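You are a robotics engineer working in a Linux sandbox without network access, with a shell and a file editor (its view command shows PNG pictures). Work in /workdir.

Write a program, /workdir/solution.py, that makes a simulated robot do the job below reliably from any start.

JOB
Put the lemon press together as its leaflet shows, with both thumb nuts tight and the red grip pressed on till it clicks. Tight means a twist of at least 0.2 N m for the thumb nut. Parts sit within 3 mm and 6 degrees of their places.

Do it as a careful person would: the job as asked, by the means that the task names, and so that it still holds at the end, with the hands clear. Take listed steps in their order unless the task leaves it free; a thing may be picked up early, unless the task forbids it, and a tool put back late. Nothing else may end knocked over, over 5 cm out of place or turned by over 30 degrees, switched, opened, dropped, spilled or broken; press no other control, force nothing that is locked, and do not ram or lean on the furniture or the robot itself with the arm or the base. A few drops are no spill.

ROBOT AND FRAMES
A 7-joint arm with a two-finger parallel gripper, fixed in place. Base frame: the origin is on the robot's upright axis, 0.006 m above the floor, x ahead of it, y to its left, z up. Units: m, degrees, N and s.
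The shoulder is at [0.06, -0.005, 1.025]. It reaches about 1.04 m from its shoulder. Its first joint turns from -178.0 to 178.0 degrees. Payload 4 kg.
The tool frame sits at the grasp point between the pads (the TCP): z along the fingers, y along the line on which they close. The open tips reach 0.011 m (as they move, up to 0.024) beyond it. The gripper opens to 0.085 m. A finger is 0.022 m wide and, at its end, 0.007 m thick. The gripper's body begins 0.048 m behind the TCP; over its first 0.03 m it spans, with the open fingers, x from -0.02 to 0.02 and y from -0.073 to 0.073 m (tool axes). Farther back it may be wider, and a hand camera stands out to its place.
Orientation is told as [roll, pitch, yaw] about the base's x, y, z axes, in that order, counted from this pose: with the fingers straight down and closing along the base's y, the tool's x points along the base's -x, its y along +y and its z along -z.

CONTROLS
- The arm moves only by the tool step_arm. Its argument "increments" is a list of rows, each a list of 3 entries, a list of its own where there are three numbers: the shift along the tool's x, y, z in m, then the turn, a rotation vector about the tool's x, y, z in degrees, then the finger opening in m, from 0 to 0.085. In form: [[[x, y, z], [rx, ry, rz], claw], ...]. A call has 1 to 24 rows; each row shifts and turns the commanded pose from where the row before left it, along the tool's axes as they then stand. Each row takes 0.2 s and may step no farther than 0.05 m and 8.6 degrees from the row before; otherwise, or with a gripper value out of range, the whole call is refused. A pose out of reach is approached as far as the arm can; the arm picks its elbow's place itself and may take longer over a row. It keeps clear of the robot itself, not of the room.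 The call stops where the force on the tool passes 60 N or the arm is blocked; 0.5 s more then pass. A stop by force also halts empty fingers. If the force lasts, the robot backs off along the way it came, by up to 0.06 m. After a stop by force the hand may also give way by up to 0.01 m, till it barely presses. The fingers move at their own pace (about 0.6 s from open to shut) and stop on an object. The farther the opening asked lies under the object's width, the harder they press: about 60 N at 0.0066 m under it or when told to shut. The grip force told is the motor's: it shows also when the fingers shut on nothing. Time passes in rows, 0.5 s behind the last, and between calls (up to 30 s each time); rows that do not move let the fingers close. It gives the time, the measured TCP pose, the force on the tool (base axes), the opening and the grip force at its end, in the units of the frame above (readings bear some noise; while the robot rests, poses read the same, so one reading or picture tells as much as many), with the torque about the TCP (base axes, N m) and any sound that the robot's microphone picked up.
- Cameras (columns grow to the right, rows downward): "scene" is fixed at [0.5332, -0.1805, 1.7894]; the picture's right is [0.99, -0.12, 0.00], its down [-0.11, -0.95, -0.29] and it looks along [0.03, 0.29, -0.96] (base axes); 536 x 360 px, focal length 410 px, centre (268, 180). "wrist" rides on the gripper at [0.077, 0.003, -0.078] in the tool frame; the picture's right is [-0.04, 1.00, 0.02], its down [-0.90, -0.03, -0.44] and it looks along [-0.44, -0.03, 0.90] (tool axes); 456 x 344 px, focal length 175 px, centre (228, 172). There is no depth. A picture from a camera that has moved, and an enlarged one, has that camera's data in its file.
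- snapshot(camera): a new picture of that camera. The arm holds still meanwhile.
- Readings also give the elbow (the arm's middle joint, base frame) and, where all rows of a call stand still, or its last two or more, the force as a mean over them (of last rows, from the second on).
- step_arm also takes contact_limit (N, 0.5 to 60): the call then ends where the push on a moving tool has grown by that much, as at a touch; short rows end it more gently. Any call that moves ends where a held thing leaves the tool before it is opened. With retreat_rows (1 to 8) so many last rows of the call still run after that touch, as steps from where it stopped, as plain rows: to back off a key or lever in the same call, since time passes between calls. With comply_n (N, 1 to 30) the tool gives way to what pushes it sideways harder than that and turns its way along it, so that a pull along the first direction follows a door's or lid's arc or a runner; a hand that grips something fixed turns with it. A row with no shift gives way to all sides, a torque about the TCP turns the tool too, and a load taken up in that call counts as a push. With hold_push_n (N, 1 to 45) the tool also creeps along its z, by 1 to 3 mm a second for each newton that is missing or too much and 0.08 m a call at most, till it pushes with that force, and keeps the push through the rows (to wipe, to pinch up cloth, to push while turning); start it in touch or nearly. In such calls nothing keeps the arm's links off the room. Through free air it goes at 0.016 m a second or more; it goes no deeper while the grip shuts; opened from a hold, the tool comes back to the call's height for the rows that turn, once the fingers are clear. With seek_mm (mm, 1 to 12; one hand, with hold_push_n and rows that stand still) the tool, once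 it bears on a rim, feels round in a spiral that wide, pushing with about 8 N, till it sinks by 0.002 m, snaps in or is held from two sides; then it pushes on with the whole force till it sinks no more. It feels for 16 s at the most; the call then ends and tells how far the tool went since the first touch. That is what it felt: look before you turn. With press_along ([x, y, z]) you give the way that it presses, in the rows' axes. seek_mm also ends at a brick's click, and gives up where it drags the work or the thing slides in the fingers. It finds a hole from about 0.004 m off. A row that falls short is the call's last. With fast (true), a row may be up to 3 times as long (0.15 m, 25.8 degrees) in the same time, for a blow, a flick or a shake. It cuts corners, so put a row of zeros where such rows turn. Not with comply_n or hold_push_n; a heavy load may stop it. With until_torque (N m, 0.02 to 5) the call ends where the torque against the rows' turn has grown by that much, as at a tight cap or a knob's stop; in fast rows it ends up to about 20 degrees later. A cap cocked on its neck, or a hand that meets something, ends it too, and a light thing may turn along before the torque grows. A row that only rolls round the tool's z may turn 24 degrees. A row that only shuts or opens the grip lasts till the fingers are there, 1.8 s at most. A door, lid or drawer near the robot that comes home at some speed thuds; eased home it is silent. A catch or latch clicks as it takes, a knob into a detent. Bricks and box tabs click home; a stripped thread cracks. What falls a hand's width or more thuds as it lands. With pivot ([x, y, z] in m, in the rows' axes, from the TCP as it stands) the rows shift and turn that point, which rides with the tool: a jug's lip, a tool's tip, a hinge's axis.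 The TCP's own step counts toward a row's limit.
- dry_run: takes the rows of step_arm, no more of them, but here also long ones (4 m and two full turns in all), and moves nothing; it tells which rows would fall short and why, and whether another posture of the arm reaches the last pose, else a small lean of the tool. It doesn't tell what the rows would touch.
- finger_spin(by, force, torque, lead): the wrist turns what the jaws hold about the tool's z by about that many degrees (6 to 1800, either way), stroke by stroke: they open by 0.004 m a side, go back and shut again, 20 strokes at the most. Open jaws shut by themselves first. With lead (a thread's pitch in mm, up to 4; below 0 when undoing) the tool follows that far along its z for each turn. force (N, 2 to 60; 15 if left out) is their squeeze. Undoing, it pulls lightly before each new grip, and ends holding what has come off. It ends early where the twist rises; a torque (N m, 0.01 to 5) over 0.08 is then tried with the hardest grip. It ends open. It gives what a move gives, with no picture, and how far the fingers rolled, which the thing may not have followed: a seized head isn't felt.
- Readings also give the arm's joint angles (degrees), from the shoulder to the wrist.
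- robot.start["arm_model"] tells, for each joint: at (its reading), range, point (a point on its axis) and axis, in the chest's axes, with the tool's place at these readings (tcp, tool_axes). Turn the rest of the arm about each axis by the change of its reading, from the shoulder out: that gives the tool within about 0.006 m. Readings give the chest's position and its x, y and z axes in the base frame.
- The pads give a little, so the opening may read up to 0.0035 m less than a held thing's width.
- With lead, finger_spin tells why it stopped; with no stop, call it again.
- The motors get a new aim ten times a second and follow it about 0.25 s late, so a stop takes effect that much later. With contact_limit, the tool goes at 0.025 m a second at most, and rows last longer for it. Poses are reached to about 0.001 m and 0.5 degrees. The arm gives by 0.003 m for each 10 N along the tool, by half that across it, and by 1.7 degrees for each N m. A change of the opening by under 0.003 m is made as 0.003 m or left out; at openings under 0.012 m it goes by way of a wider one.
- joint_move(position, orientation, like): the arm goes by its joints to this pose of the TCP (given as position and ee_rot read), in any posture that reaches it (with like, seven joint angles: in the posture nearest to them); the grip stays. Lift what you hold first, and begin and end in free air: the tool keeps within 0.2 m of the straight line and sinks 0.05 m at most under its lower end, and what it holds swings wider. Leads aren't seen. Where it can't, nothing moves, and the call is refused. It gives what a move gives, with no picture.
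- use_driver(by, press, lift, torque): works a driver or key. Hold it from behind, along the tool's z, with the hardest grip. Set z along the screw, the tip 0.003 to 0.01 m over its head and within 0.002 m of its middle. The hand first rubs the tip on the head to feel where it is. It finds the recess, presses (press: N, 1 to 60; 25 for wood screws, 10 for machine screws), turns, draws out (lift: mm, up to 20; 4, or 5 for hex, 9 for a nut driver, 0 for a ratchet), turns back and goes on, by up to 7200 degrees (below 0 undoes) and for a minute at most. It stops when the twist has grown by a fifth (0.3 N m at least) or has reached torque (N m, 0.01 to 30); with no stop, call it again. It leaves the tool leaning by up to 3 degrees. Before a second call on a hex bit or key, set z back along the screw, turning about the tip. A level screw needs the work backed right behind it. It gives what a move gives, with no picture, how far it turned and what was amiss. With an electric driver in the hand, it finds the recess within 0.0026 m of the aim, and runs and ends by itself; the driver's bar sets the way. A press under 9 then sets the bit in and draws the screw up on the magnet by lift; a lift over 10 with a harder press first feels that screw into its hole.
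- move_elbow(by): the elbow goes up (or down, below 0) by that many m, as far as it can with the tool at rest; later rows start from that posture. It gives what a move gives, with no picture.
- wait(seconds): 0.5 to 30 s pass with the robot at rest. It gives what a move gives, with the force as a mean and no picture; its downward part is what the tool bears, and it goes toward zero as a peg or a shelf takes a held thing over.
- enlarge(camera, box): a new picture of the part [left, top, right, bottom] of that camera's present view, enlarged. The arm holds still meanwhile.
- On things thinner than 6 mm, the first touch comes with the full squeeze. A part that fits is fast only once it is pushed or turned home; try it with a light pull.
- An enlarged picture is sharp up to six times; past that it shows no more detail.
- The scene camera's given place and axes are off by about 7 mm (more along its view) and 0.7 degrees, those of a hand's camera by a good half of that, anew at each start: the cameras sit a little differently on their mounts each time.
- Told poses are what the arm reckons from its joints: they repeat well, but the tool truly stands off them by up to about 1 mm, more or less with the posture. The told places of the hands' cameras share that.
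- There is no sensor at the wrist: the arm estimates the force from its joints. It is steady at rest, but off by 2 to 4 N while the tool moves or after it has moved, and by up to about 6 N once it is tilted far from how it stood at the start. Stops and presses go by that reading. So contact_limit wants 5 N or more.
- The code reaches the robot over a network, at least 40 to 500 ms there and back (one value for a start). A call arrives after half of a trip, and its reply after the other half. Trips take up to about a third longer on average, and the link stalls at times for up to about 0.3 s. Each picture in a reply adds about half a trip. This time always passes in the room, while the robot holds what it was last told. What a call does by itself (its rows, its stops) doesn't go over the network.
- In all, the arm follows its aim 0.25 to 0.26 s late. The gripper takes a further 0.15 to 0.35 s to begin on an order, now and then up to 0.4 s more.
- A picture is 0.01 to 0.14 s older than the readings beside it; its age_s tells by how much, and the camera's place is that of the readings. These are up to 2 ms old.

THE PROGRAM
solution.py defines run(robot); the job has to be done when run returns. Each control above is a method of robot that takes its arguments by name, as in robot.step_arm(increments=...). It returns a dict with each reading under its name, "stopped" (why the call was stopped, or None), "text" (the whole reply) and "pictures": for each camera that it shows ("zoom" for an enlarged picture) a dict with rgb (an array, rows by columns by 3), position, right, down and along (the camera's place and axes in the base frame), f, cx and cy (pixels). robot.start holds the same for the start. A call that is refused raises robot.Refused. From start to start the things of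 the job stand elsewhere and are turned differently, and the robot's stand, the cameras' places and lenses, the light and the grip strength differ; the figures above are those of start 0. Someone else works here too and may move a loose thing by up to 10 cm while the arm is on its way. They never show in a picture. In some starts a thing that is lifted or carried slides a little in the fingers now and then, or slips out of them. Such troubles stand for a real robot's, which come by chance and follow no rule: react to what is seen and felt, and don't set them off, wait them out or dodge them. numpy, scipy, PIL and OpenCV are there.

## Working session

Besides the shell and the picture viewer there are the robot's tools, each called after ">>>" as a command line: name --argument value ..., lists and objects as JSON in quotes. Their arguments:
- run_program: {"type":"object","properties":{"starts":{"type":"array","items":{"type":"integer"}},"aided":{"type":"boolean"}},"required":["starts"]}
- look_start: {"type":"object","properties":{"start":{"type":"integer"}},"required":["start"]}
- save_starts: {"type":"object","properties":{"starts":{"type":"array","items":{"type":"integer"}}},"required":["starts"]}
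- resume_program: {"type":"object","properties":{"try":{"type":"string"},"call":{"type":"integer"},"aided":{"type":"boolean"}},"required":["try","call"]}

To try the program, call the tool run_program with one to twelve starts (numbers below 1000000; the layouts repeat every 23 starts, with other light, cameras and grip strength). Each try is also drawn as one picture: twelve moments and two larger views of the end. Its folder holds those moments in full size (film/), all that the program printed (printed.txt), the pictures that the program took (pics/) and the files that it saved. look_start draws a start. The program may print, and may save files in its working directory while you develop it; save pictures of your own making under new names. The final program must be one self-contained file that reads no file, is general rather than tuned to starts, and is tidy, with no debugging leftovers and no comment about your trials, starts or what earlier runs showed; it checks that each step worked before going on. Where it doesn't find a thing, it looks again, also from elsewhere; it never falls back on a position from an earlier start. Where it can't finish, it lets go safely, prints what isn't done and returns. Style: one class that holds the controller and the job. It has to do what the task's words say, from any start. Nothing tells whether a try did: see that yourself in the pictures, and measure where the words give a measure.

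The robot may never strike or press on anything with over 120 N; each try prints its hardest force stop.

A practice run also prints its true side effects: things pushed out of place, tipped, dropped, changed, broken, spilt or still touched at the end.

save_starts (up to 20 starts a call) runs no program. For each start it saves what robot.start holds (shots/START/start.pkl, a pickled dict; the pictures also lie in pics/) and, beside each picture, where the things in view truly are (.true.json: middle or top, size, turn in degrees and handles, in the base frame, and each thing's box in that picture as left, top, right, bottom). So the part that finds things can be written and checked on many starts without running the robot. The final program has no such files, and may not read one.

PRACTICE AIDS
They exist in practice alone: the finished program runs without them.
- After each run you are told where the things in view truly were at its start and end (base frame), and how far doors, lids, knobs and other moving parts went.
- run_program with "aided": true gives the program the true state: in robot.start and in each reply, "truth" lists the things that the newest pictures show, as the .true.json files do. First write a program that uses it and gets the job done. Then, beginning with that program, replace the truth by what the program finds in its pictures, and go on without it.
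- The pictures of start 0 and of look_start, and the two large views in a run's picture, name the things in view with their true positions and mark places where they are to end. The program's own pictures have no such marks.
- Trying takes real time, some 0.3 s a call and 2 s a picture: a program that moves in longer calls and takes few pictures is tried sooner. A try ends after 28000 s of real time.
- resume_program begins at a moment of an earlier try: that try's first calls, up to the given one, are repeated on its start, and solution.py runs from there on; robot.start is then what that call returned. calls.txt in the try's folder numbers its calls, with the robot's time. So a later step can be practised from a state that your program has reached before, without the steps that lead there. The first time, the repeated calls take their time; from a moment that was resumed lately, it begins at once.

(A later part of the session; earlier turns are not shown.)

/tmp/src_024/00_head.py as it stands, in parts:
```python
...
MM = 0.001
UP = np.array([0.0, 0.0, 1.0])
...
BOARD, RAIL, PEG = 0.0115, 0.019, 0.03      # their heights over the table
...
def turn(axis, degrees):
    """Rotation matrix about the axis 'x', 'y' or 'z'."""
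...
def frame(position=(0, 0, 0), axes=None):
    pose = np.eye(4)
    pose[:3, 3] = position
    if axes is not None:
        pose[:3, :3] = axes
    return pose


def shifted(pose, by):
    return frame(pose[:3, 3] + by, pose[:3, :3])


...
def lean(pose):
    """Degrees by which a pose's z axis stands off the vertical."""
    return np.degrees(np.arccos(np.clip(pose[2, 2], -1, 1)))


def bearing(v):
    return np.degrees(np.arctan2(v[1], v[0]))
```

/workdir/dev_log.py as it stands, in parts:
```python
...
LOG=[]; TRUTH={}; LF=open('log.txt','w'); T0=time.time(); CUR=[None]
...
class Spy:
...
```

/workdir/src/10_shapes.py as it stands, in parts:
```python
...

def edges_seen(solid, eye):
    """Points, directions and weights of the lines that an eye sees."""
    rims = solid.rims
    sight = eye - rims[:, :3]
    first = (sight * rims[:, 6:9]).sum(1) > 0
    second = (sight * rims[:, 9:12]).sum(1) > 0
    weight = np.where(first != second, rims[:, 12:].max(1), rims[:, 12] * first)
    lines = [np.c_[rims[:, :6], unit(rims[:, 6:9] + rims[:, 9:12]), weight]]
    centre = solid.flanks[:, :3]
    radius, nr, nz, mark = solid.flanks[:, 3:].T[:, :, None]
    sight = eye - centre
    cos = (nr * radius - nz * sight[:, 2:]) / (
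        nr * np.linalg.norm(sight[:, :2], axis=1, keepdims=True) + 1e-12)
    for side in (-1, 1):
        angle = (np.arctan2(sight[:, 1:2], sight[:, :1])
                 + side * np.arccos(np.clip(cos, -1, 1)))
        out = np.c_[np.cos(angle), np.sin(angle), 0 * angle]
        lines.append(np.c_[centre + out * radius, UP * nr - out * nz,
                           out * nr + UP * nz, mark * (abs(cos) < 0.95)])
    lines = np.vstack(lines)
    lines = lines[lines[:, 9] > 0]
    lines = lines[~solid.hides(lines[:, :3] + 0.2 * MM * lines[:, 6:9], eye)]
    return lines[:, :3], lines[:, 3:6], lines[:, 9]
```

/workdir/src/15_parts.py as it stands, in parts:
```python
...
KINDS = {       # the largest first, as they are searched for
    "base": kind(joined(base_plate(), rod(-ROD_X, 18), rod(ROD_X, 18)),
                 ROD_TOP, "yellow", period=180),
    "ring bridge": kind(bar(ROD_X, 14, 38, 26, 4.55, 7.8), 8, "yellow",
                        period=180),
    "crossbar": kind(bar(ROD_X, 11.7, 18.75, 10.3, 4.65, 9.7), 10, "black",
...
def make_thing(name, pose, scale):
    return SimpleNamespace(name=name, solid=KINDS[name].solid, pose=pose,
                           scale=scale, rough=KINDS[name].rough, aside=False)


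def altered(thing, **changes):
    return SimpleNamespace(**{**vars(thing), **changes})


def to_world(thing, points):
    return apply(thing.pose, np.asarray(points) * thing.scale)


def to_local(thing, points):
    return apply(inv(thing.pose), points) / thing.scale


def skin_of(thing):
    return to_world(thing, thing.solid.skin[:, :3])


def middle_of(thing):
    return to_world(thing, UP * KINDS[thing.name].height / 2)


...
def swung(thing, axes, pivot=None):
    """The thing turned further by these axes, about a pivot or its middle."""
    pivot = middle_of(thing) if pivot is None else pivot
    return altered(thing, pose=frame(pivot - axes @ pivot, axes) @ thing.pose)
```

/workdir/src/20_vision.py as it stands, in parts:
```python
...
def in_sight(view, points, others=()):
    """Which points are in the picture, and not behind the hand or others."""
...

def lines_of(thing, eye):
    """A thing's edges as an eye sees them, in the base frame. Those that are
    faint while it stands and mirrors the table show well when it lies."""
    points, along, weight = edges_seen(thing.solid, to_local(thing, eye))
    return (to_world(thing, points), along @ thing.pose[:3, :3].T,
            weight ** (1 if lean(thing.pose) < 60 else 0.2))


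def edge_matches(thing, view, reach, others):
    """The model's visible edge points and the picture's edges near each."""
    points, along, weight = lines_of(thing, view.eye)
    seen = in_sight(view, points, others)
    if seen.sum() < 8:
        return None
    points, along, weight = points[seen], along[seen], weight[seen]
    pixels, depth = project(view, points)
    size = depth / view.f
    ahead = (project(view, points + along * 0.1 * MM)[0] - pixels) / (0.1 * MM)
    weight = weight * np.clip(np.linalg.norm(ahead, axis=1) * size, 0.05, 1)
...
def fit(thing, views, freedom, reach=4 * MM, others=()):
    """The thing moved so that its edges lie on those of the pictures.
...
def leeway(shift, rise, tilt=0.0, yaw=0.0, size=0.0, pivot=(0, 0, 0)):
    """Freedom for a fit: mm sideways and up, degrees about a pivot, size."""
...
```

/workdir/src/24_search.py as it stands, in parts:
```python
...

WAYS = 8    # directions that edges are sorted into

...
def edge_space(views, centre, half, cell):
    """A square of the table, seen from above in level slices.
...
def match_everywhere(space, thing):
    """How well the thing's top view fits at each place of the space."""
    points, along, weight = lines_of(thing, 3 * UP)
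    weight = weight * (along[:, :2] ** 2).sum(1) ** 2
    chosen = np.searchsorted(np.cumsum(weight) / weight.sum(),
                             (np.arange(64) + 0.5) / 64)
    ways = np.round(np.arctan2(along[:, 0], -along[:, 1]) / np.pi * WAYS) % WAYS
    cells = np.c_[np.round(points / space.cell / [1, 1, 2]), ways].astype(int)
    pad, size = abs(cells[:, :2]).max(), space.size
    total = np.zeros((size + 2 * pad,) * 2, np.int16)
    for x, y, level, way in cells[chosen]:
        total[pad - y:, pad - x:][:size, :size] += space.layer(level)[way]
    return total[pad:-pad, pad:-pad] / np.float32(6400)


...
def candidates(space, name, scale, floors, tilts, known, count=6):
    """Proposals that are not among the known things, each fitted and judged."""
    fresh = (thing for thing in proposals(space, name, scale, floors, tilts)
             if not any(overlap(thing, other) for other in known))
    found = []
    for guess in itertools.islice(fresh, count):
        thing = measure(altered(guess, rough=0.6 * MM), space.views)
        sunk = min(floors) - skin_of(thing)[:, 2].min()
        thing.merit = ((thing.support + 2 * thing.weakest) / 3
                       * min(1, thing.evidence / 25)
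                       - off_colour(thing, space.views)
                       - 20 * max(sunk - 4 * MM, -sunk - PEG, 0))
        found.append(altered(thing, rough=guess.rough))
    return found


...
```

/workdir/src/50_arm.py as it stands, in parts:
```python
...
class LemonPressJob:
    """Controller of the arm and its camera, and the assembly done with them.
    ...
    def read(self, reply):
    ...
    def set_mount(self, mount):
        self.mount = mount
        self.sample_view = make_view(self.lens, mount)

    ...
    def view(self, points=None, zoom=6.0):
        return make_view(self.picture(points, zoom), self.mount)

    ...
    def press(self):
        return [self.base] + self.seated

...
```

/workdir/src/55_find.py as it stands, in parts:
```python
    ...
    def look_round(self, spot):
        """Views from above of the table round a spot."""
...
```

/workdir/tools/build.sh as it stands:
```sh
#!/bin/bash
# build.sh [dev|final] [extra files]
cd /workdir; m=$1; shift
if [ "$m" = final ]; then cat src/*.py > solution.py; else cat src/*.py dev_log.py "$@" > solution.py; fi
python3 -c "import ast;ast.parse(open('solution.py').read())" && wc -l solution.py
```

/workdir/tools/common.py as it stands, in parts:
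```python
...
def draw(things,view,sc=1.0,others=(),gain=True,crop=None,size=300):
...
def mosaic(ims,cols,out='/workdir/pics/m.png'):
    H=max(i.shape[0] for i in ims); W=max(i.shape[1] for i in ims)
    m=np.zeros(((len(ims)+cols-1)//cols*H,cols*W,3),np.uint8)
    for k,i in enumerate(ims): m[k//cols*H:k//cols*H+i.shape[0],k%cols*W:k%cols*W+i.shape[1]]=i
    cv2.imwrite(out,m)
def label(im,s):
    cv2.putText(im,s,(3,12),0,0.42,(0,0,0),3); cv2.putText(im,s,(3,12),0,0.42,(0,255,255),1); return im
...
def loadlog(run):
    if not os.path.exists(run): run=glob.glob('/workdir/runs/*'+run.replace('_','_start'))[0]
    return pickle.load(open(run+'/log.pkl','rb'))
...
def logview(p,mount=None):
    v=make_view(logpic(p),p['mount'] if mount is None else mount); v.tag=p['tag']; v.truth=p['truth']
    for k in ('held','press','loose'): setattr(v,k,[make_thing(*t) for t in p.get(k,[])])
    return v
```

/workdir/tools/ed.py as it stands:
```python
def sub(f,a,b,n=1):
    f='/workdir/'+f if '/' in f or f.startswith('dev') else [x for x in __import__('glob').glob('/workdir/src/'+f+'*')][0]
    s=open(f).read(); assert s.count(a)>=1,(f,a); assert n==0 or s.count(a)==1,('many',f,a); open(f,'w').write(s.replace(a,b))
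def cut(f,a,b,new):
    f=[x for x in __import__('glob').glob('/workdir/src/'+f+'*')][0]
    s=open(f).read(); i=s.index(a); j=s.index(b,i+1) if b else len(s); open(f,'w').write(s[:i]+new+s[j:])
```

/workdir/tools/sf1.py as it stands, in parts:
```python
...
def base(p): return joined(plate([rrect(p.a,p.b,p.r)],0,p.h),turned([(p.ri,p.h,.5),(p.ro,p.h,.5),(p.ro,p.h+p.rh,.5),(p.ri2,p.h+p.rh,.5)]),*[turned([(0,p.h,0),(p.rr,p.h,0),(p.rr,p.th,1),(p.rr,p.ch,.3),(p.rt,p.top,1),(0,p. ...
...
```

```bash
cd /workdir && sed -n 90,120p tools/common.py; cat > /tmp/v1.py <<'E'
exec(open('/workdir/tools/common.py').read())
ims=[]
for run,i,name in [('025_75',52,'long sleeve'),('025_77',52,'long sleeve'),('025_71',93,'steel beaker'),('025_73',52,'steel beaker')]:
    L=loadlog(run); V=[logview(p) for p in L[i:i+6]]
    known=V[0].press+V[0].loose
    tr=[q for q in L[i+5]['truth'][name] if not any(np.linalg.norm(middle_of(t)-q['centre'])<.01 for t in known)][0]; print(tr)
    t=make_thing('steel beaker',frame(np.array(tr['centre'])-UP*.035),1.35)
    for v in V[:5]: ims.append(draw([],v,crop=t,size=240))
mosaic(ims,5)
E
python3 /tmp/v1.py
```

```text
def loadlog(run):
    if not os.path.exists(run): run=glob.glob('/workdir/runs/*'+run.replace('_','_start'))[0]
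    return pickle.load(open(run+'/log.pkl','rb'))
def logpic(p): return dict(p,rgb=cv2.imdecode(p['rgb'],1)) if p['rgb'].ndim<3 else p
def logview(p,mount=None):
    v=make_view(logpic(p),p['mount'] if mount is None else mount); v.tag=p['tag']; v.truth=p['truth']
    for k in ('held','press','loose'): setattr(v,k,[make_thing(*t) for t in p.get(k,[])])
    return v
{'name': 'long sleeve', 'centre': [0.588, -0.081, 0.747], 'size': [0.016, 0.016, 0.081], 'yaw': 151.0, 'tilt': 90, 'foot_top_z': [0.736, 0.757]}
{'name': 'long sleeve', 'centre': [0.449, 0.114, 0.754], 'size': [0.016, 0.016, 0.08], 'yaw': -147.0, 'tilt': 90, 'foot_top_z': [0.744, 0.764]}
{'name': 'steel beaker', 'centre': [0.45, 0.036, 0.762], 'size': [0.053, 0.052, 0.05], 'yaw': -3.0, 'tilt': 87, 'foot_top_z': [0.726, 0.797]}
{'name': 'steel beaker', 'centre': [0.597, 0.085, 0.773], 'size': [0.053, 0.052, 0.051], 'yaw': -19.0, 'tilt': 87, 'foot_top_z': [0.734, 0.811]}
```

View /workdir/pics/m.png

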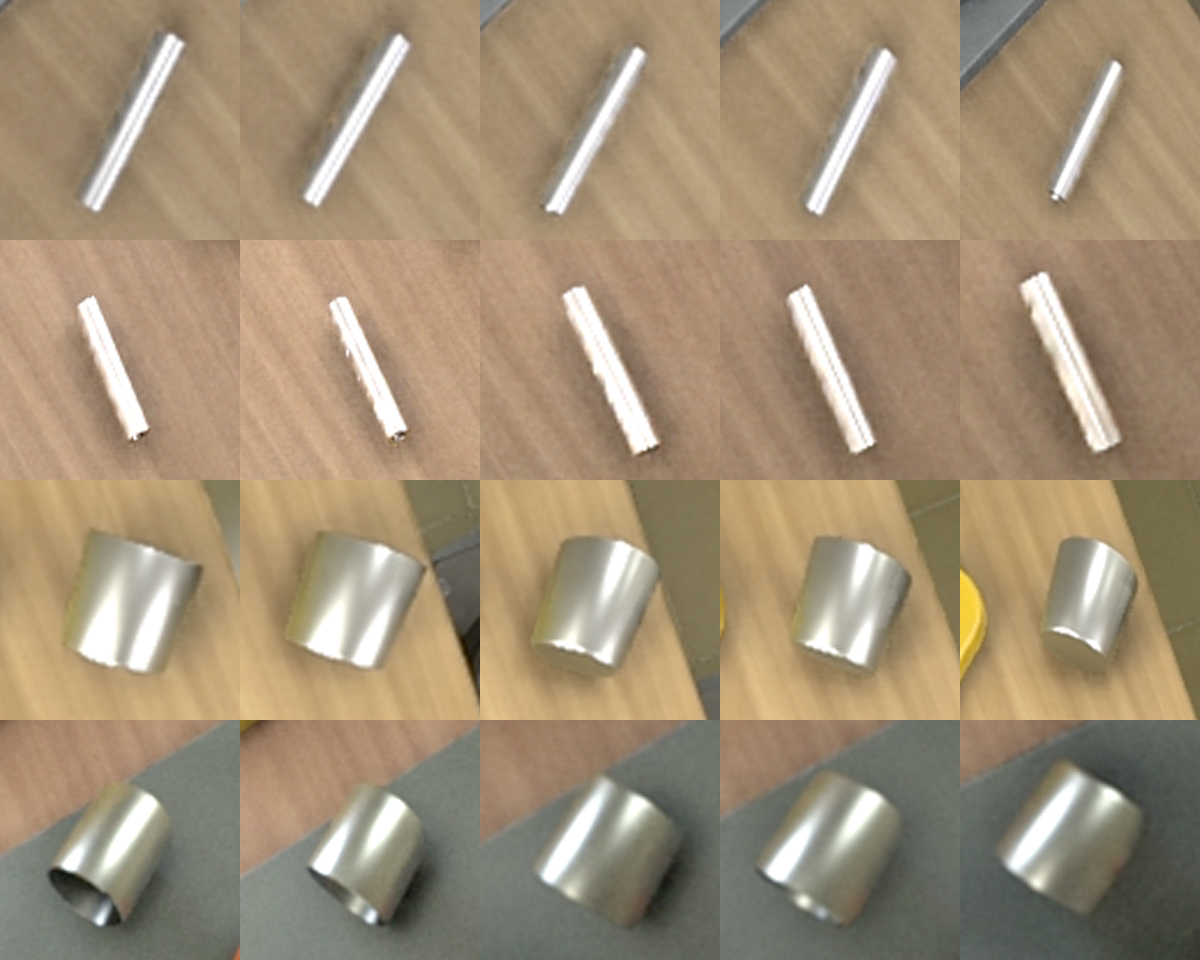

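```bash
cd /workdir; cat > /tmp/mk.py <<'E'
exec(open('/workdir/tools/common.py').read())
CASES=[('025_75',52,'long sleeve'),('025_77',52,'long sleeve'),('025_71',93,'steel beaker'),('025_73',52,'steel beaker'),('025_79',52,'steel beaker'),('025_71',52,'palm grip'),('025_71',387,'domed plunger'),('025_73',253,'domed plunger'),('025_79',93,'domed plunger'),('024_47',354,'thumb nut'),('024_34',52,'short sleeve')]
os.makedirs('/workdir/cases',exist_ok=True)
for k,(run,i,name) in enumerate(CASES):
    L=loadlog(run); sw=[j for j in range(i+6,min(i+60,len(L))) if 'sweep' in L[j]['tag']][:36]
    pickle.dump(dict(run=run,name=name,look=L[i:i+6],survey=[p for p in L[:47] if p['tag']=='sweep'],sweep=[L[j] for j in sw] if sw and sw[0]<i+12 else [],after=L[i+6:i+12]),open(f'/workdir/cases/{k}.pkl','wb')); print(k,run,name,len(sw),[p['tag'] for p in L[i+6:i+9]])
E
python3 /tmp/mk.py; cat > /tmp/v2.py <<'E'
exec(open('/workdir/tools/common.py').read())
ims=[]
for k in range(4):
    C=pickle.load(open(f'/workdir/cases/{k}.pkl','rb')); V=[logview(p) for p in C['look']]; name=C['name']
    known=V[0].press+V[0].loose; base=known[0]
    tr=[q for q in V[5].truth[name] if not any(np.linalg.norm(middle_of(t)-q['centre'])<.01 for t in known)][0]
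    m=make_thing(name,frame(),base.scale); G=[]
    for yaw in range(0,360,10):
        g=swung(m,turn('z',yaw)@turn('y',tr['tilt'])); g.pose=shifted(g.pose,tr['centre']-middle_of(g)); g.rough=.6*MM
        G.append(fit(g,V,leeway(.3,.3,0,3,pivot=middle_of(g)-g.pose[:3,3]),3*MM))
    G.sort(key=lambda g:-g.support)
    print(k,name,[(round(bearing(g.pose[:,2])),round(g.support,2),round(g.weakest,2),((middle_of(g)-tr['centre'])/MM).round(1).tolist()) for g in G[:3]],round(np.median([g.support for g in G]),2))
    for v in V[:5:2]: ims.append(draw([G[0]],v,crop=G[0],size=300))
mosaic(ims,3)
E
python3 /tmp/v2.py
```

```text
0 025_75 long sleeve 36 ['sleeve sweep', 'sleeve sweep', 'sleeve sweep']
1 025_77 long sleeve 0 ['sleeve inspect', 'sleeve inspect', 'sleeve sight_loose']
2 025_71 steel beaker 36 ['beaker inspect', 'beaker inspect', 'beaker look_round']
3 025_73 steel beaker 36 ['beaker sweep', 'beaker sweep', 'beaker sweep']
4 025_79 steel beaker 0 ['beaker inspect', 'beaker inspect', 'beaker sight_loose']
5 025_71 palm grip 5 ['grip inspect', 'grip inspect', 'grip sight_loose']
6 025_71 domed plunger 0 ['plunger inspect', 'plunger inspect', 'plunger sight_loose']
7 025_73 domed plunger 35 ['plunger inspect', 'plunger inspect', 'plunger sight_loose']
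8 025_79 domed plunger 0 ['plunger inspect', 'plunger inspect', 'plunger sight_loose']
9 024_47 thumb nut 0 ['nut inspect', 'nut inspect', 'nut sight_loose']
10 024_34 short sleeve 0 ['sleeve inspect', 'sleeve inspect', 'sleeve sight_loose']
0 long sleeve [(72, np.float64(0.12), np.float64(0.08), [-0.0, 0.0, 0.0]), (-108, np.float64(0.12), np.float64(0.07), [-0.0, 0.0, 0.0]), (-122, np.float64(0.12), np.float64(0.1), [0.3, -0.1, -0.0])] 0.03
1 long sleeve [(119, np.float64(0.32), np.float64(0.27), [-0.0, 0.0, -0.0]), (126, np.float64(0.31), np.float64(0.24), [-0.1, -0.1, -0.0]), (-61, np.float64(0.31), np.float64(0.26), [-0.0, 0.1, -0.0])] 0.02
2 steel beaker [(-91, np.float64(0.23), np.float64(0.13), [-0.0, -0.2, 0.1]), (-94, np.float64(0.21), np.float64(0.13), [0.1, -0.1, 0.1]), (-88, np.float64(0.2), np.float64(0.13), [-0.2, -0.0, 0.1])] 0.07
3 steel beaker [(-100, np.float64(0.15), np.float64(0.12), [-0.2, -0.4, -0.1]), (-109, np.float64(0.15), np.float64(0.11), [-0.2, -0.6, -0.1]), (79, np.float64(0.14), np.float64(0.09), [0.0, -0.0, -0.0])] 0.06
```

View /workdir/pics/m.png

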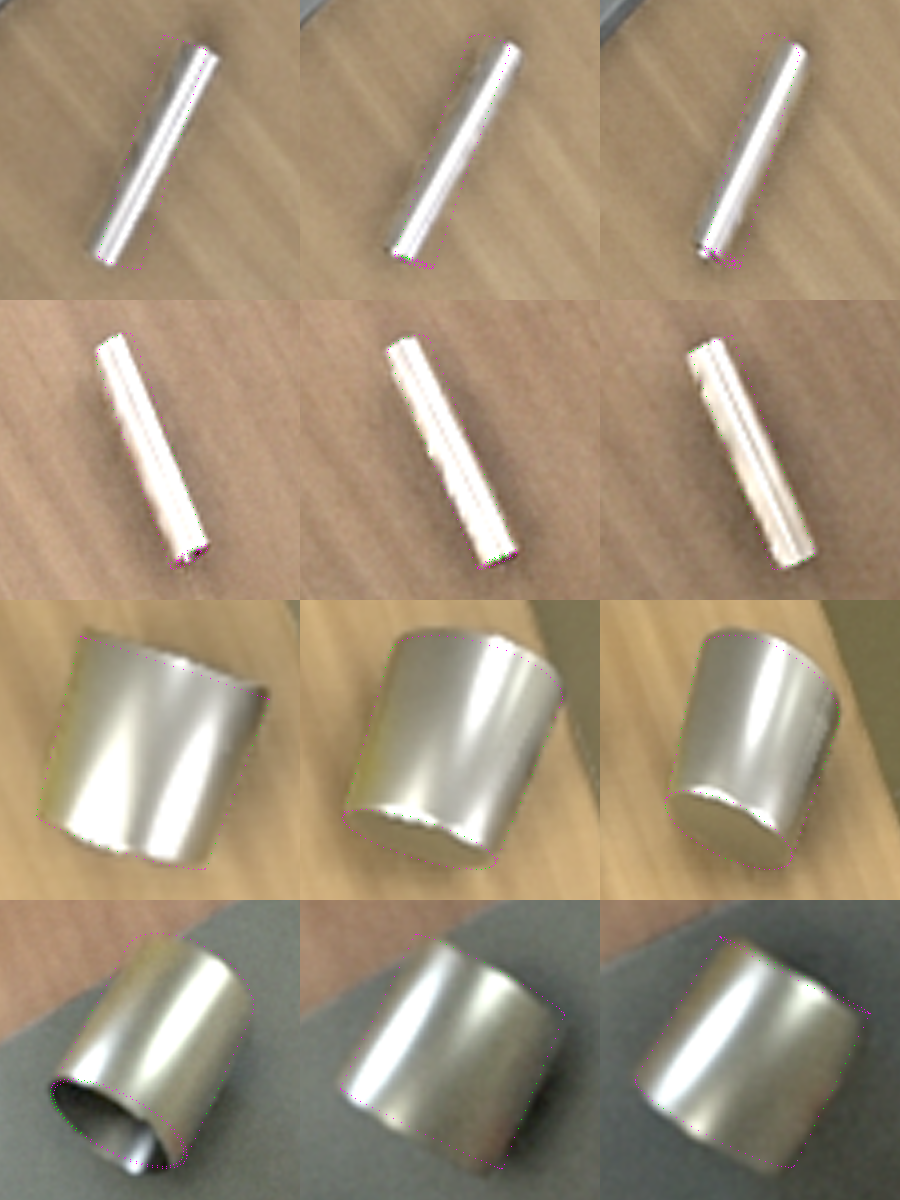

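```bash
cd /workdir && cat > /tmp/v3.py <<'E'
exec(open('/workdir/tools/common.py').read())
ims=[]
for k in (1,6,7,8,4):
    C=pickle.load(open(f'/workdir/cases/{k}.pkl','rb')); V=[logview(p) for p in C['after'][:5]]
    for v in V[:4]: ims.append(label(cv2.resize(draw([],v),(300,226),interpolation=cv2.INTER_AREA),v.tag))
mosaic(ims,4)
E
python3 /tmp/v3.py
```

```text
(no output)
```

View /workdir/pics/m.png

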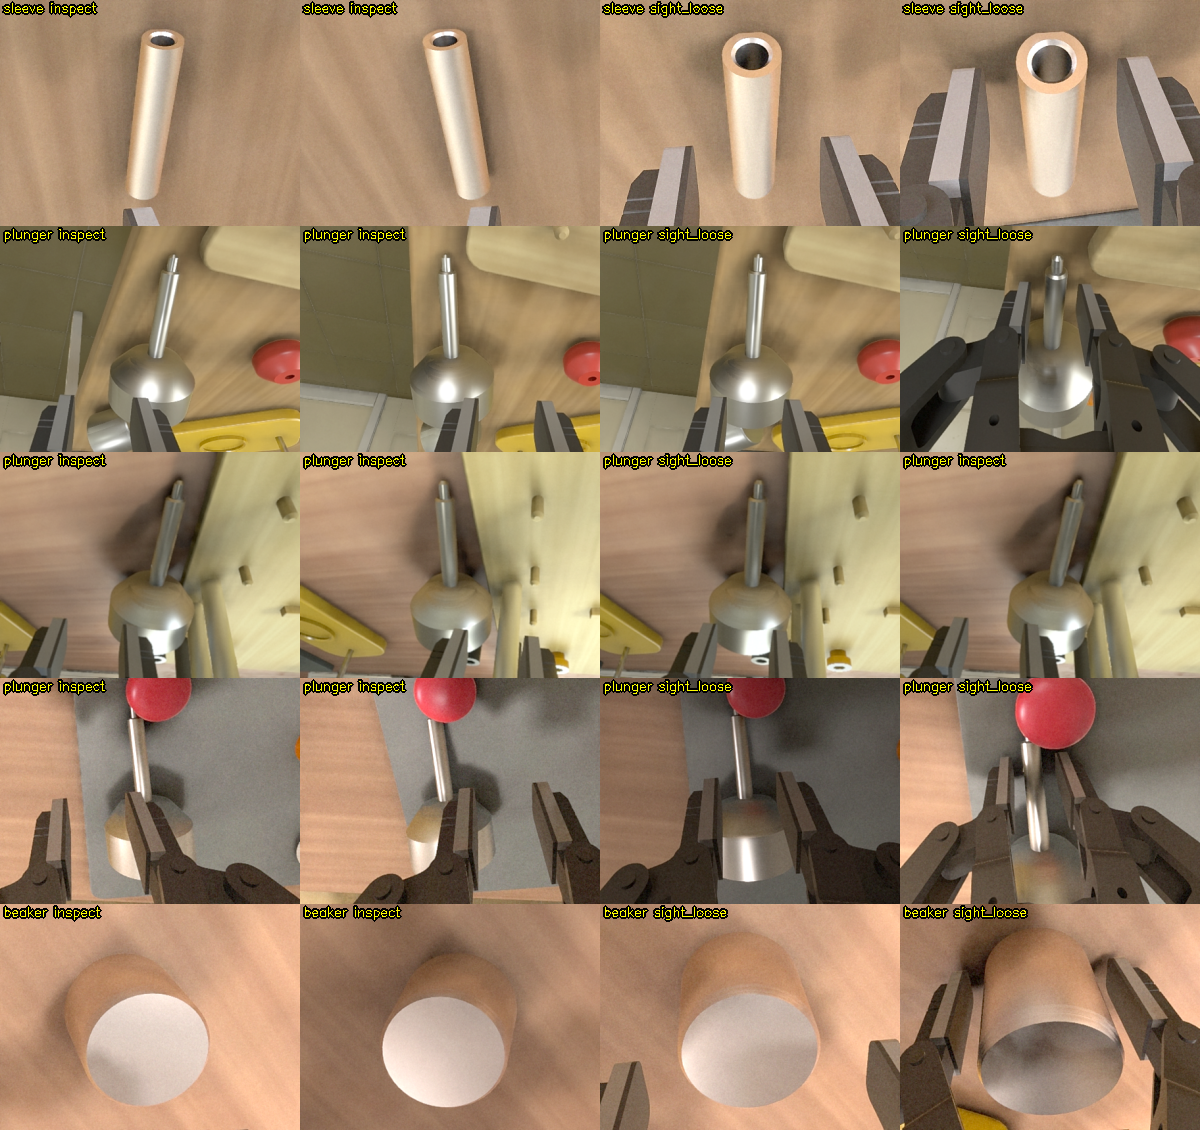

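```bash
cd /workdir && cat > /tmp/e.py <<'E'
exec(open('/workdir/tools/ed.py').read())
sub('10','''def edges_seen(solid, eye):
    """Points, directions and weights of the lines that an eye sees."""''','''def edges_seen(solid, eye, inset=0.0):
    """Points, directions and weights of the lines that an eye sees."""''')
sub('10','return lines[:, :3], lines[:, 3:6], lines[:, 9]','return lines[:, :3] - inset * lines[:, 6:9], lines[:, 3:6], lines[:, 9]')
cut('20','def lines_of','def edge_matches','''def lines_of(thing, eye, f):
    """A thing's edges as a lens sees them, in the base frame.

    Steel mirrors the table while it stands, and the ceiling when it lies: then
    all its edges show, though a little too far in where the picture is coarse.
    """
    gleams = KINDS[thing.name].colour == "steel" and 60 < lean(thing.pose) < 120
    points, along, weight = edges_seen(
        thing.solid, to_local(thing, eye),
        gleams * np.interp(f, [300, 700], [INSET, 0]))
    return (to_world(thing, points), along @ thing.pose[:3, :3].T,
            weight ** (POWER if gleams else 1))
INSET,POWER=1.8*MM,.2


''')
sub('20','lines_of(thing, view.eye)','lines_of(thing, view.eye, view.f * 0.4 / np.linalg.norm(view.eye - thing.pose[:3, 3]))')
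sub('24','lines_of(thing, 3 * UP)','lines_of(thing, 3 * UP, space.views[0].f)')
sub('24','altered(guess, rough=0.6 * MM)','altered(guess, rough=ROUGH if KINDS[name].colour == "steel" and 60 < lean(guess.pose) < 120 else .6*MM)')
sub('24','WAYS = 8','ROUGH=.6*MM\nWAYS = 8')
E
cp -r src /tmp/src_025; python3 /tmp/e.py; cat > tools/t_fall.py <<'E'
exec(open('/workdir/tools/common.py').read())
import time
ims=[]
VAR=eval(os.environ.get('VAR','[{}]'))
for a in sys.argv[1:]:
    k=int(a.rstrip('s')); C=pickle.load(open(f'/workdir/cases/{k}.pkl','rb')); name=C['name']
    V=[logview(p) for p in ([p for i,p in enumerate(C['sweep']) if i%3] if a[-1]=='s' else C['look'])]
    base=V[0].press[0]; table=base.pose[2,3]; known=V[0].press+V[0].loose
    tr=[q for q in V[-1].truth[name] if not any(np.linalg.norm(middle_of(t)-q['centre'])<.01 for t in known)][0]
    sp=edge_space(V,base.pose[:3,3],.64,2*MM) if a[-1]=='s' else edge_space(V,np.array(tr['centre'])+.03,.24,2*MM)
    print(a,C['run'],name,tr['tilt'])
    for var in VAR:
        globals().update(var); F=[]
        for tilt in KINDS[name].tilts+KINDS[name].fallen: F+=candidates(sp,name,base.scale,table+np.array([0,BOARD]),[tilt],known)
        F.sort(key=lambda t:-t.merit)
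        isnear=lambda t:np.linalg.norm(middle_of(t)-tr['centre'])<.03
        near=[t for t in F if isnear(t)]; far=[t for t in F if not isnear(t)]
        print('   ',[round(v*(1e3 if v<.01 else 1),2) for v in var.values()],*[f'merit {t.merit:.2f} score {t.score:.2f} sup {t.support:.2f} weak {t.weakest:.2f} lean {lean(t.pose):.0f} yaw {bearing(t.pose[:,2]):.0f} off {((middle_of(t)-tr["centre"])/MM).round().astype(int)}' for t in near[:1]],'| junk',[(round(float(t.merit),2),round(t.score,2),round(lean(t.pose))) for t in far[:2]],flush=True)
    t=(near or F)[0]; v=max(V,key=lambda v:in_sight(v,skin_of(t)).mean()); ims.append(draw([t],v,crop=t,size=250))
mosaic(ims,4)
E
VAR='[dict(INSET=i*MM,ROUGH=r*MM,POWER=p) for i,r,p in [(0,.6,.2),(2,.6,.2),(2,1.2,.2),(3,1.2,.2),(2,1.2,.6)]]' timeout 550 python3 tools/t_fall.py 0 1 2 3 6 7 0s 2s 3s
```

```text
0 025_75 long sleeve 90
    [0.0, 0.6, 0.2] | junk [(0.12, 0.43, 91), (0.11, 0.39, 91)]
    [2.0, 0.6, 0.2] merit 0.14 score 0.54 sup 0.29 weak 0.07 lean 91 yaw -119 off [-4  1  3] | junk [(0.14, 0.5, 91), (0.14, 0.51, 92)]
    [2.0, 1.2, 0.2] merit 0.16 score 0.54 sup 0.29 weak 0.10 lean 85 yaw -120 off [-3  2  2] | junk [(0.17, 0.51, 91), (0.16, 0.5, 91)]
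    [3.0, 1.2, 0.2] merit 0.19 score 0.61 sup 0.38 weak 0.09 lean 90 yaw -118 off [-2  0  2] | junk [(0.23, 0.47, 91), (0.19, 0.49, 89)]
    [2.0, 1.2, 0.6] merit 0.16 score 0.52 sup 0.26 weak 0.10 lean 91 yaw -119 off [-3  1  2] | junk [(0.19, 0.46, 92), (0.17, 0.47, 90)]
1 025_77 long sleeve 90
    [0.0, 0.6, 0.2] merit 0.30 score 0.61 sup 0.37 weak 0.26 lean 89 yaw 123 off [-1  0 -1] | junk [(0.06, 0.13, 0), (0.04, 0.15, 0)]
    [2.0, 0.6, 0.2] merit 0.34 score 0.67 sup 0.54 weak 0.25 lean 94 yaw -58 off [ 0 -1  2] | junk [(0.12, 0.4, 89), (0.12, 0.4, 90)]
    [2.0, 1.2, 0.2] merit 0.40 score 0.67 sup 0.59 weak 0.30 lean 94 yaw -58 off [0 0 2] | junk [(0.12, 0.4, 89), (0.12, 0.4, 90)]
    [3.0, 1.2, 0.2] merit 0.30 score 0.62 sup 0.46 weak 0.22 lean 84 yaw 123 off [-1  0  2] | junk [(0.13, 0.38, 89), (0.06, 0.13, 0)]
    [2.0, 1.2, 0.6] merit 0.39 score 0.66 sup 0.55 weak 0.31 lean 94 yaw -58 off [0 0 2] | junk [(0.1, 0.36, 90), (0.06, 0.13, 0)]
2 025_71 steel beaker 87
    [0.0, 0.6, 0.2] merit 0.18 score 0.42 sup 0.24 weak 0.15 lean 99 yaw -176 off [ 8 -1 14] | junk [(0.17, 0.23, 172), (0.16, 0.33, 84)]
    [2.0, 0.6, 0.2] merit 0.17 score 0.25 sup 0.19 weak 0.17 lean 14 yaw 36 off [ 1 -3  1] | junk [(0.17, 0.23, 172), (0.16, 0.34, 84)]
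    [2.0, 1.2, 0.2] merit 0.21 score 0.34 sup 0.27 weak 0.17 lean 86 yaw -180 off [ 9  0 17] | junk [(0.18, 0.34, 84), (0.17, 0.23, 172)]
    [3.0, 1.2, 0.2] merit 0.19 score 0.39 sup 0.32 weak 0.13 lean 98 yaw -176 off [ 6 -3 14] | junk [(0.17, 0.23, 172), (0.15, 0.33, 86)]
    [2.0, 1.2, 0.6] merit 0.18 score 0.46 sup 0.35 weak 0.10 lean 82 yaw 177 off [ 0 -3  3] | junk [(0.17, 0.23, 172), (0.17, 0.44, 86)]
3 025_73 steel beaker 87
    [0.0, 0.6, 0.2] merit 0.14 score 0.20 sup 0.16 weak 0.12 lean 178 yaw -151 off [ 9 -4  0] | junk [(0.15, 0.2, 176), (0.13, 0.26, 0)]
    [2.0, 0.6, 0.2] merit 0.15 score 0.39 sup 0.25 weak 0.09 lean 89 yaw 161 off [  2  -6 -13] | junk [(0.15, 0.2, 176), (0.13, 0.33, 89)]
    [2.0, 1.2, 0.2] merit 0.18 score 0.39 sup 0.30 weak 0.12 lean 88 yaw 161 off [  1  -6 -14] | junk [(0.19, 0.29, 95), (0.15, 0.2, 176)]
    [3.0, 1.2, 0.2] merit 0.17 score 0.40 sup 0.32 weak 0.10 lean 88 yaw 161 off [  1  -6 -14] | junk [(0.15, 0.2, 176), (0.13, 0.34, 89)]
    [2.0, 1.2, 0.6] merit 0.19 score 0.45 sup 0.35 weak 0.11 lean 90 yaw 161 off [  2  -5 -13] | junk [(0.16, 0.42, 89), (0.15, 0.2, 176)]
6 025_71 domed plunger 108
    [0.0, 0.6, 0.2] merit 0.24 score 0.33 sup 0.29 weak 0.22 lean 107 yaw 137 off [0 2 2] | junk [(0.09, 0.2, 0), (0.08, 0.18, 111)]
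    [2.0, 0.6, 0.2] merit 0.24 score 0.32 sup 0.32 weak 0.21 lean 108 yaw 137 off [0 0 4] | junk [(0.1, 0.2, 107), (0.09, 0.2, 0)]
    [2.0, 1.2, 0.2] merit 0.29 score 0.32 sup 0.36 weak 0.26 lean 109 yaw 138 off [0 0 3] | junk [(0.12, 0.2, 107), (0.1, 0.2, 110)]
    [3.0, 1.2, 0.2] merit 0.30 score 0.29 sup 0.37 weak 0.26 lean 108 yaw 139 off [ 1 -1  2] | junk [(0.15, 0.2, 111), (0.1, 0.2, 111)]
    [2.0, 1.2, 0.6] merit 0.31 score 0.30 sup 0.37 weak 0.27 lean 113 yaw 138 off [0 0 0] | junk [(0.11, 0.19, 108), (0.1, 0.2, 104)]
7 025_73 domed plunger 108
    [0.0, 0.6, 0.2] merit 0.29 score 0.32 sup 0.33 weak 0.26 lean 108 yaw -153 off [0 0 1] | junk [(0.1, 0.18, 104), (0.08, 0.16, 0)]
    [2.0, 0.6, 0.2] merit 0.20 score 0.27 sup 0.24 weak 0.18 lean 107 yaw -152 off [ 2 -2 10] | junk [(0.13, 0.19, 108), (0.13, 0.19, 106)]
    [2.0, 1.2, 0.2] merit 0.26 score 0.27 sup 0.30 weak 0.24 lean 109 yaw -154 off [ 1 -1  6] | junk [(0.17, 0.19, 108), (0.16, 0.19, 107)]
    [3.0, 1.2, 0.2] merit 0.21 score 0.26 sup 0.26 weak 0.18 lean 108 yaw -153 off [ 3 -2 10] | junk [(0.17, 0.2, 110), (0.17, 0.18, 106)]
    [2.0, 1.2, 0.6] merit 0.31 score 0.26 sup 0.35 weak 0.30 lean 112 yaw -154 off [ 1  0 -1] | junk [(0.17, 0.18, 110), (0.14, 0.19, 103)]
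0s 025_75 long sleeve 90
    [0.0, 0.6, 0.2] merit 0.14 score 0.47 sup 0.26 weak 0.07 lean 83 yaw 61 off [2 0 5] | junk [(0.16, 0.29, 0), (0.15, 0.45, 87)]
    [2.0, 0.6, 0.2] merit 0.15 score 0.50 sup 0.25 weak 0.09 lean 97 yaw -119 off [0 0 4] | junk [(0.17, 0.46, 90), (0.17, 0.45, 96)]
    [2.0, 1.2, 0.2] merit 0.18 score 0.50 sup 0.30 weak 0.11 lean 98 yaw -119 off [1 0 4] | junk [(0.2, 0.45, 97), (0.17, 0.46, 91)]
    [3.0, 1.2, 0.2] merit 0.14 score 0.48 sup 0.33 weak 0.05 lean 86 yaw 61 off [ 3 11  1] | junk [(0.17, 0.48, 96), (0.16, 0.29, 0)]
    [2.0, 1.2, 0.6] merit 0.17 score 0.49 sup 0.28 weak 0.11 lean 98 yaw -119 off [1 0 4] | junk [(0.17, 0.44, 91), (0.16, 0.29, 0)]Traceback (most recent call last):
  File "/workdir/tools/t_fall.py", line 8, in <module>
    base=V[0].press[0]; table=base.pose[2,3]; known=V[0].press+V[0].loose
         ~^^^
IndexError: list index out of range
```

```bash
cd /workdir && python3 - <<'E'
import pickle
for k in (0,2,3):
    C=pickle.load(open(f'cases/{k}.pkl','rb')); print(C['run'],C['name'],[p['n'] for p in C['look']])
E
cat > /tmp/zoomdata.py <<'E'
def run(robot):
    spy=Spy(robot); spy.start=dict(robot.wait(seconds=.5),pictures=spy.snapshot(camera='wrist')['pictures'])
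    j=CUR[0]=LemonPressJob(spy)
    C=min((pickle.load(open(f'/workdir/cases/{k}.pkl','rb')) for k in (0,2,3)),key=lambda C:np.abs(C['look'][5]['tool']-j.tool).sum())
    p=C['look'][5]; name=C['name']; T=lambda k:[make_thing(*t) for t in p[k]]
    j.set_mount(p['mount']); j.base,*j.seated=T('press'); j.loose=T('loose'); j.table=j.base.pose[2,3]
    tr=[q for q in p['truth'][name] if not any(np.linalg.norm(middle_of(t)-q['centre'])<.01 for t in j.loose)][0]
    inner=j.view
    def view(spot,z):
        for z in (3,4.5,6): v=inner(spot+UP*.015,z)
        return v
    j.view=view; j.look_round(np.array(tr['centre'])+[.005,-.005,0])
    pickle.dump(LOG,open('log.pkl','wb'))
E
tools/build.sh dev /tmp/zoomdata.py
```

```text
025_75 long sleeve [90, 92, 94, 96, 98, 100]
025_71 steel beaker [230, 232, 234, 236, 238, 240]
025_73 steel beaker [89, 91, 93, 95, 97, 99]
2225 solution.py
```

>>> resume_program --try "025_start75" --call 100 --aided true

```text
start 75: the program ran to its end; ended at 141 s after 26 calls; force stops 0; side effects: none; picture: runs/026_start75/film.png
truly, at the start (base frame, m): lemon press base middle [0.659, 0.137, 0.833], turned -170.0 degrees; steel beaker middle [0.664, -0.17, 0.776], turned -175.0 degrees; short sleeve middle [0.402, 0.49, 0.769], turned 69.0 degrees; short sleeve middle [0.461, 0.244, 0.781], turned 23.0 degrees; ring bridge middle [0.359, 0.287, 0.763], turned 41.0 degrees; pip strainer middle [0.75, -0.297, 0.763], turned 134.0 degrees; reamer cone middle [0.753, -0.096, 0.769], turned -88.0 degrees; domed plunger middle [0.951, -0.05, 0.799], turned 129.0 degrees; long sleeve middle [0.415, 0.197, 0.792], turned 112.0 degrees; long sleeve middle [0.502, 0.294, 0.792], turned -79.0 degrees; crossbar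 middle [0.304, 0.367, 0.764], turned -164.0 degrees; guide bush middle [0.889, 0.002, 0.749], turned -5.0 degrees; thumb nut middle [0.47, 0.412, 0.759], turned -81.0 degrees; thumb nut middle [0.558, 0.462, 0.747], turned 42.0 degrees; palm grip middle [0.801, -0.127, 0.766], turned -34.0 degrees; peg board middle [0.399, 0.32, 0.753], turned -57.0 degrees
truly, at the end (base frame, m): lemon press base middle [0.659, 0.137, 0.833], turned -170.0 degrees; steel beaker middle [0.664, -0.17, 0.776], turned -175.0 degrees; short sleeve middle [0.402, 0.49, 0.769], turned 69.0 degrees; short sleeve middle [0.461, 0.244, 0.781], turned 23.0 degrees; ring bridge middle [0.359, 0.287, 0.763], turned 41.0 degrees; pip strainer middle [0.75, -0.297, 0.763], turned 134.0 degrees; reamer cone middle [0.753, -0.096, 0.769], turned -88.0 degrees; domed plunger middle [0.951, -0.05, 0.799], turned 129.0 degrees; long sleeve middle [0.415, 0.197, 0.792], turned 112.0 degrees; long sleeve middle [0.588, -0.081, 0.747], turned 151.0 degrees; crossbar middle [0.304, 0.367, 0.764], turned -164.0 degrees; guide bush middle [0.889, 0.002, 0.749], turned -5.0 degrees; thumb nut middle [0.47, 0.412, 0.759], turned -81.0 degrees; thumb nut middle [0.558, 0.462, 0.747], turned 42.0 degrees; palm grip middle [0.801, -0.127, 0.766], turned -34.0 degrees; lemon press leaflet middle [0.821, 0.299, 0.872], turned -53.0 degrees
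```

>>> resume_program --try "025_start73" --call 99 --aided true

```text
start 73: the program ran to its end; ended at 153 s after 26 calls; force stops 0; side effects: none; picture: runs/027_start73/film.png
truly, at the start (base frame, m): lemon press base middle [0.5, 0.227, 0.828], turned 50.0 degrees; steel beaker middle [0.58, -0.007, 0.773], turned -72.0 degrees; short sleeve middle [0.356, 0.387, 0.764], turned 80.0 degrees; short sleeve middle [0.382, 0.448, 0.776], turned -22.0 degrees; ring bridge middle [0.19, 0.48, 0.758], turned -136.0 degrees; pip strainer middle [0.676, -0.108, 0.759], turned 30.0 degrees; reamer cone middle [0.784, -0.061, 0.759], turned -47.0 degrees; domed plunger middle [0.799, 0.133, 0.805], turned -117.0 degrees; long sleeve middle [0.321, 0.403, 0.787], turned 178.0 degrees; long sleeve middle [0.288, 0.388, 0.787], turned 83.0 degrees; crossbar middle [0.165, 0.546, 0.759], turned 42.0 degrees; guide bush middle [0.373, 0.502, 0.757], turned 90.0 degrees; thumb nut middle [0.326, 0.626, 0.755], turned -121.0 degrees; thumb nut middle [0.759, 0.179, 0.755], turned 135.0 degrees; palm grip middle [0.708, 0.058, 0.762], turned 18.0 degrees; peg board middle [0.26, 0.496, 0.749], turned -56.0 degrees
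truly, at the end (base frame, m): lemon press base middle [0.5, 0.227, 0.828], turned 50.0 degrees; steel beaker middle [0.597, 0.085, 0.773], turned -19.0 degrees; short sleeve middle [0.356, 0.387, 0.764], turned 80.0 degrees; short sleeve middle [0.382, 0.448, 0.776], turned -22.0 degrees; ring bridge middle [0.19, 0.48, 0.758], turned -136.0 degrees; pip strainer middle [0.676, -0.108, 0.759], turned 30.0 degrees; reamer cone middle [0.784, -0.061, 0.759], turned -47.0 degrees; domed plunger middle [0.799, 0.133, 0.805], turned -117.0 degrees; long sleeve middle [0.321, 0.403, 0.787], turned 178.0 degrees; long sleeve middle [0.288, 0.388, 0.787], turned 83.0 degrees; crossbar middle [0.165, 0.546, 0.759], turned 42.0 degrees; guide bush middle [0.373, 0.502, 0.757], turned 90.0 degrees; thumb nut middle [0.326, 0.626, 0.755], turned -121.0 degrees; thumb nut middle [0.759, 0.179, 0.755], turned 135.0 degrees; palm grip middle [0.708, 0.058, 0.762], turned 18.0 degrees; draining board middle [0.681, 0.045, 0.741], turned -47.0 degrees
```

>>> resume_program --try "025_start71" --call 240 --aided true

```text
start 71: the program ran to its end; ended at 373 s after 26 calls; force stops 0; side effects: none; picture: runs/028_start71/film.png
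truly, at the start (base frame, m): lemon press base middle [0.586, 0.112, 0.829], turned -106.0 degrees; steel beaker middle [0.651, -0.085, 0.774], turned 61.0 degrees; short sleeve middle [0.282, 0.279, 0.777], turned -57.0 degrees; short sleeve middle [0.487, 0.31, 0.766], turned -131.0 degrees; ring bridge middle [0.292, 0.377, 0.76], turned -162.0 degrees; pip strainer middle [0.694, -0.174, 0.761], turned 131.0 degrees; reamer cone middle [0.781, -0.085, 0.767], turned 139.0 degrees; domed plunger middle [0.837, 0.011, 0.807], turned -163.0 degrees; long sleeve middle [0.387, 0.321, 0.788], turned -33.0 degrees; long sleeve middle [0.438, 0.374, 0.788], turned -136.0 degrees; crossbar middle [0.26, 0.436, 0.761], turned 23.0 degrees; guide bush middle [0.417, 0.537, 0.758], turned -127.0 degrees; thumb nut middle [0.722, 0.065, 0.757], turned -147.0 degrees; thumb nut middle [0.554, 0.442, 0.744], turned 112.0 degrees; palm grip middle [0.911, -0.148, 0.754], turned 70.0 degrees; peg board middle [0.357, 0.387, 0.75], turned -52.0 degrees
truly, at the end (base frame, m): lemon press base middle [0.586, 0.112, 0.829], turned -106.0 degrees; steel beaker middle [0.45, 0.036, 0.762], turned -3.0 degrees; short sleeve middle [0.282, 0.279, 0.777], turned -57.0 degrees; short sleeve middle [0.487, 0.31, 0.766], turned -131.0 degrees; ring bridge middle [0.292, 0.377, 0.76], turned -162.0 degrees; pip strainer middle [0.694, -0.174, 0.761], turned 131.0 degrees; reamer cone middle [0.781, -0.085, 0.767], turned 139.0 degrees; domed plunger middle [0.837, 0.011, 0.807], turned -163.0 degrees; long sleeve middle [0.387, 0.321, 0.788], turned -33.0 degrees; long sleeve middle [0.438, 0.374, 0.788], turned -136.0 degrees; crossbar middle [0.26, 0.436, 0.761], turned 23.0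 degrees; guide bush middle [0.417, 0.537, 0.758], turned -127.0 degrees; thumb nut middle [0.722, 0.065, 0.757], turned -147.0 degrees; thumb nut middle [0.554, 0.442, 0.744], turned 112.0 degrees; palm grip middle [0.436, 0.21, 0.751], turned -102.0 degrees; peg board middle [0.357, 0.387, 0.75], turned -52.0 degrees
```

```bash
cd /workdir; cat > /tmp/v4.py <<'E'
exec(open('/workdir/tools/common.py').read())
ims=[]; INSET=0
for run,name in (('026_75','long sleeve'),('027_73','steel beaker'),('028_71','steel beaker')):
    L=loadlog(run)
    for z in range(3):
      V=[logview(p) for p in L[z::3]]
      base=V[0].press[0]; table=base.pose[2,3]; known=V[0].press+V[0].loose
      tr=[q for q in V[-1].truth[name] if not any(np.linalg.norm(middle_of(t)-q['centre'])<.01 for t in known)][0]
      sp=edge_space(V,np.array(tr['centre']),.1,2*MM)
      for POWER in (.2,.6):
        F=[]
        for tilt in KINDS[name].tilts+KINDS[name].fallen: F+=candidates(sp,name,base.scale,table+np.array([0,BOARD]),[tilt],known)
        F.sort(key=lambda t:-t.merit)
        print(run,z,POWER,*[f'| merit {t.merit:.2f} score {t.score:.2f} sup {t.support:.2f} weak {t.weakest:.2f} lean {lean(t.pose):.0f} yaw {bearing(t.pose[:,2]):.0f} off {((middle_of(t)-tr["centre"])/MM).round().astype(int)}' for t in F[:2]])
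      if z==1: ims+=[draw([F[0]],v,crop=F[0],size=402) for v in V[::2]]
mosaic(ims,3)
E
python3 /tmp/v4.py
```

```text
026_75 0 0.2 | merit 0.27 score 0.50 sup 0.37 weak 0.22 lean 90 yaw 61 off [ 1  0 -1] | merit 0.10 score 0.32 sup 0.26 weak 0.02 lean 90 yaw 61 off [-12   7   2]
026_75 0 0.6 | merit 0.25 score 0.46 sup 0.34 weak 0.21 lean 90 yaw 61 off [ 1  0 -1] | merit 0.10 score 0.34 sup 0.21 weak 0.04 lean 83 yaw 60 off [ 8 11  2]
026_75 1 0.2 | merit 0.42 score 0.61 sup 0.53 weak 0.36 lean 91 yaw 61 off [ 1  0 -1] | merit 0.12 score 0.35 sup 0.22 weak 0.07 lean 91 yaw -113 off [-9  5  2]
026_75 1 0.6 | merit 0.40 score 0.58 sup 0.50 weak 0.35 lean 91 yaw 62 off [ 1  0 -1] | merit 0.12 score 0.35 sup 0.21 weak 0.08 lean 91 yaw -113 off [-9  5  2]
026_75 2 0.2 | merit 0.52 score 0.65 sup 0.64 weak 0.46 lean 90 yaw 62 off [ 1  0 -1] | merit 0.12 score 0.37 sup 0.23 weak 0.07 lean 91 yaw -114 off [-9  5  2]
026_75 2 0.6 | merit 0.51 score 0.62 sup 0.60 weak 0.46 lean 91 yaw 62 off [1 0 0] | merit 0.14 score 0.46 sup 0.37 weak 0.03 lean 89 yaw 62 off [ 7 11 -2]
027_73 0 0.2 | merit 0.14 score 0.25 sup 0.17 weak 0.12 lean 178 yaw 140 off [ 9 -4 -2] | merit 0.14 score 0.20 sup 0.15 weak 0.13 lean 179 yaw -130 off [-1 -1 -2]
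027_73 0 0.6 | merit 0.14 score 0.25 sup 0.17 weak 0.12 lean 178 yaw 140 off [ 9 -4 -2] | merit 0.14 score 0.20 sup 0.15 weak 0.13 lean 179 yaw -130 off [-1 -1 -2]
027_73 1 0.2 | merit 0.17 score 0.40 sup 0.24 weak 0.14 lean 87 yaw 158 off [ 2 -5 -6] | merit 0.16 score 0.23 sup 0.20 weak 0.14 lean 177 yaw -18 off [ 8 -3  0]
027_73 1 0.6 | merit 0.16 score 0.45 sup 0.27 weak 0.11 lean 85 yaw 163 off [ 2 -4 -2] | merit 0.16 score 0.23 sup 0.20 weak 0.14 lean 177 yaw -18 off [ 8 -3  0]
027_73 2 0.2 | merit 0.60 score 0.41 sup 0.62 weak 0.59 lean 88 yaw -107 off [ 0 -2 -1] | merit 0.17 score 0.23 sup 0.20 weak 0.16 lean 178 yaw -6 off [ 8 -3  0]
027_73 2 0.6 | merit 0.18 score 0.43 sup 0.25 weak 0.14 lean 89 yaw 154 off [ 2 -5 -8] | merit 0.17 score 0.23 sup 0.20 weak 0.16 lean 178 yaw -6 off [ 8 -3  0]
028_71 0 0.2 | merit 0.23 score 0.40 sup 0.27 weak 0.21 lean 87 yaw 178 off [ 9  0 17] | merit 0.18 score 0.33 sup 0.28 weak 0.14 lean 87 yaw 1 off [-1 -3  0]
028_71 0 0.6 | merit 0.23 score 0.46 sup 0.29 weak 0.21 lean 87 yaw 178 off [ 9 -1 17] | merit 0.19 score 0.40 sup 0.30 weak 0.14 lean 87 yaw 1 off [-1 -3  0]
028_71 1 0.2 | merit 0.21 score 0.46 sup 0.30 weak 0.17 lean 84 yaw -179 off [ 2 -1 16] | merit 0.20 score 0.21 sup 0.21 weak 0.20 lean 178 yaw -51 off [-3 -2  1]
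028_71 1 0.6 | merit 0.20 score 0.21 sup 0.21 weak 0.20 lean 178 yaw -51 off [-3 -2  1] | merit 0.19 score 0.51 sup 0.31 weak 0.13 lean 84 yaw -180 off [ 2  0 11]
028_71 2 0.2 | merit 0.21 score 0.22 sup 0.22 weak 0.20 lean 178 yaw -70 off [-3 -2  1] | merit 0.20 score 0.45 sup 0.32 weak 0.15 lean 84 yaw -179 off [ 2  0 15]
028_71 2 0.6 | merit 0.21 score 0.22 sup 0.22 weak 0.20 lean 178 yaw -70 off [-3 -2  1] | merit 0.19 score 0.20 sup 0.21 weak 0.18 lean 179 yaw -121 off [ 5 -2  1]
```

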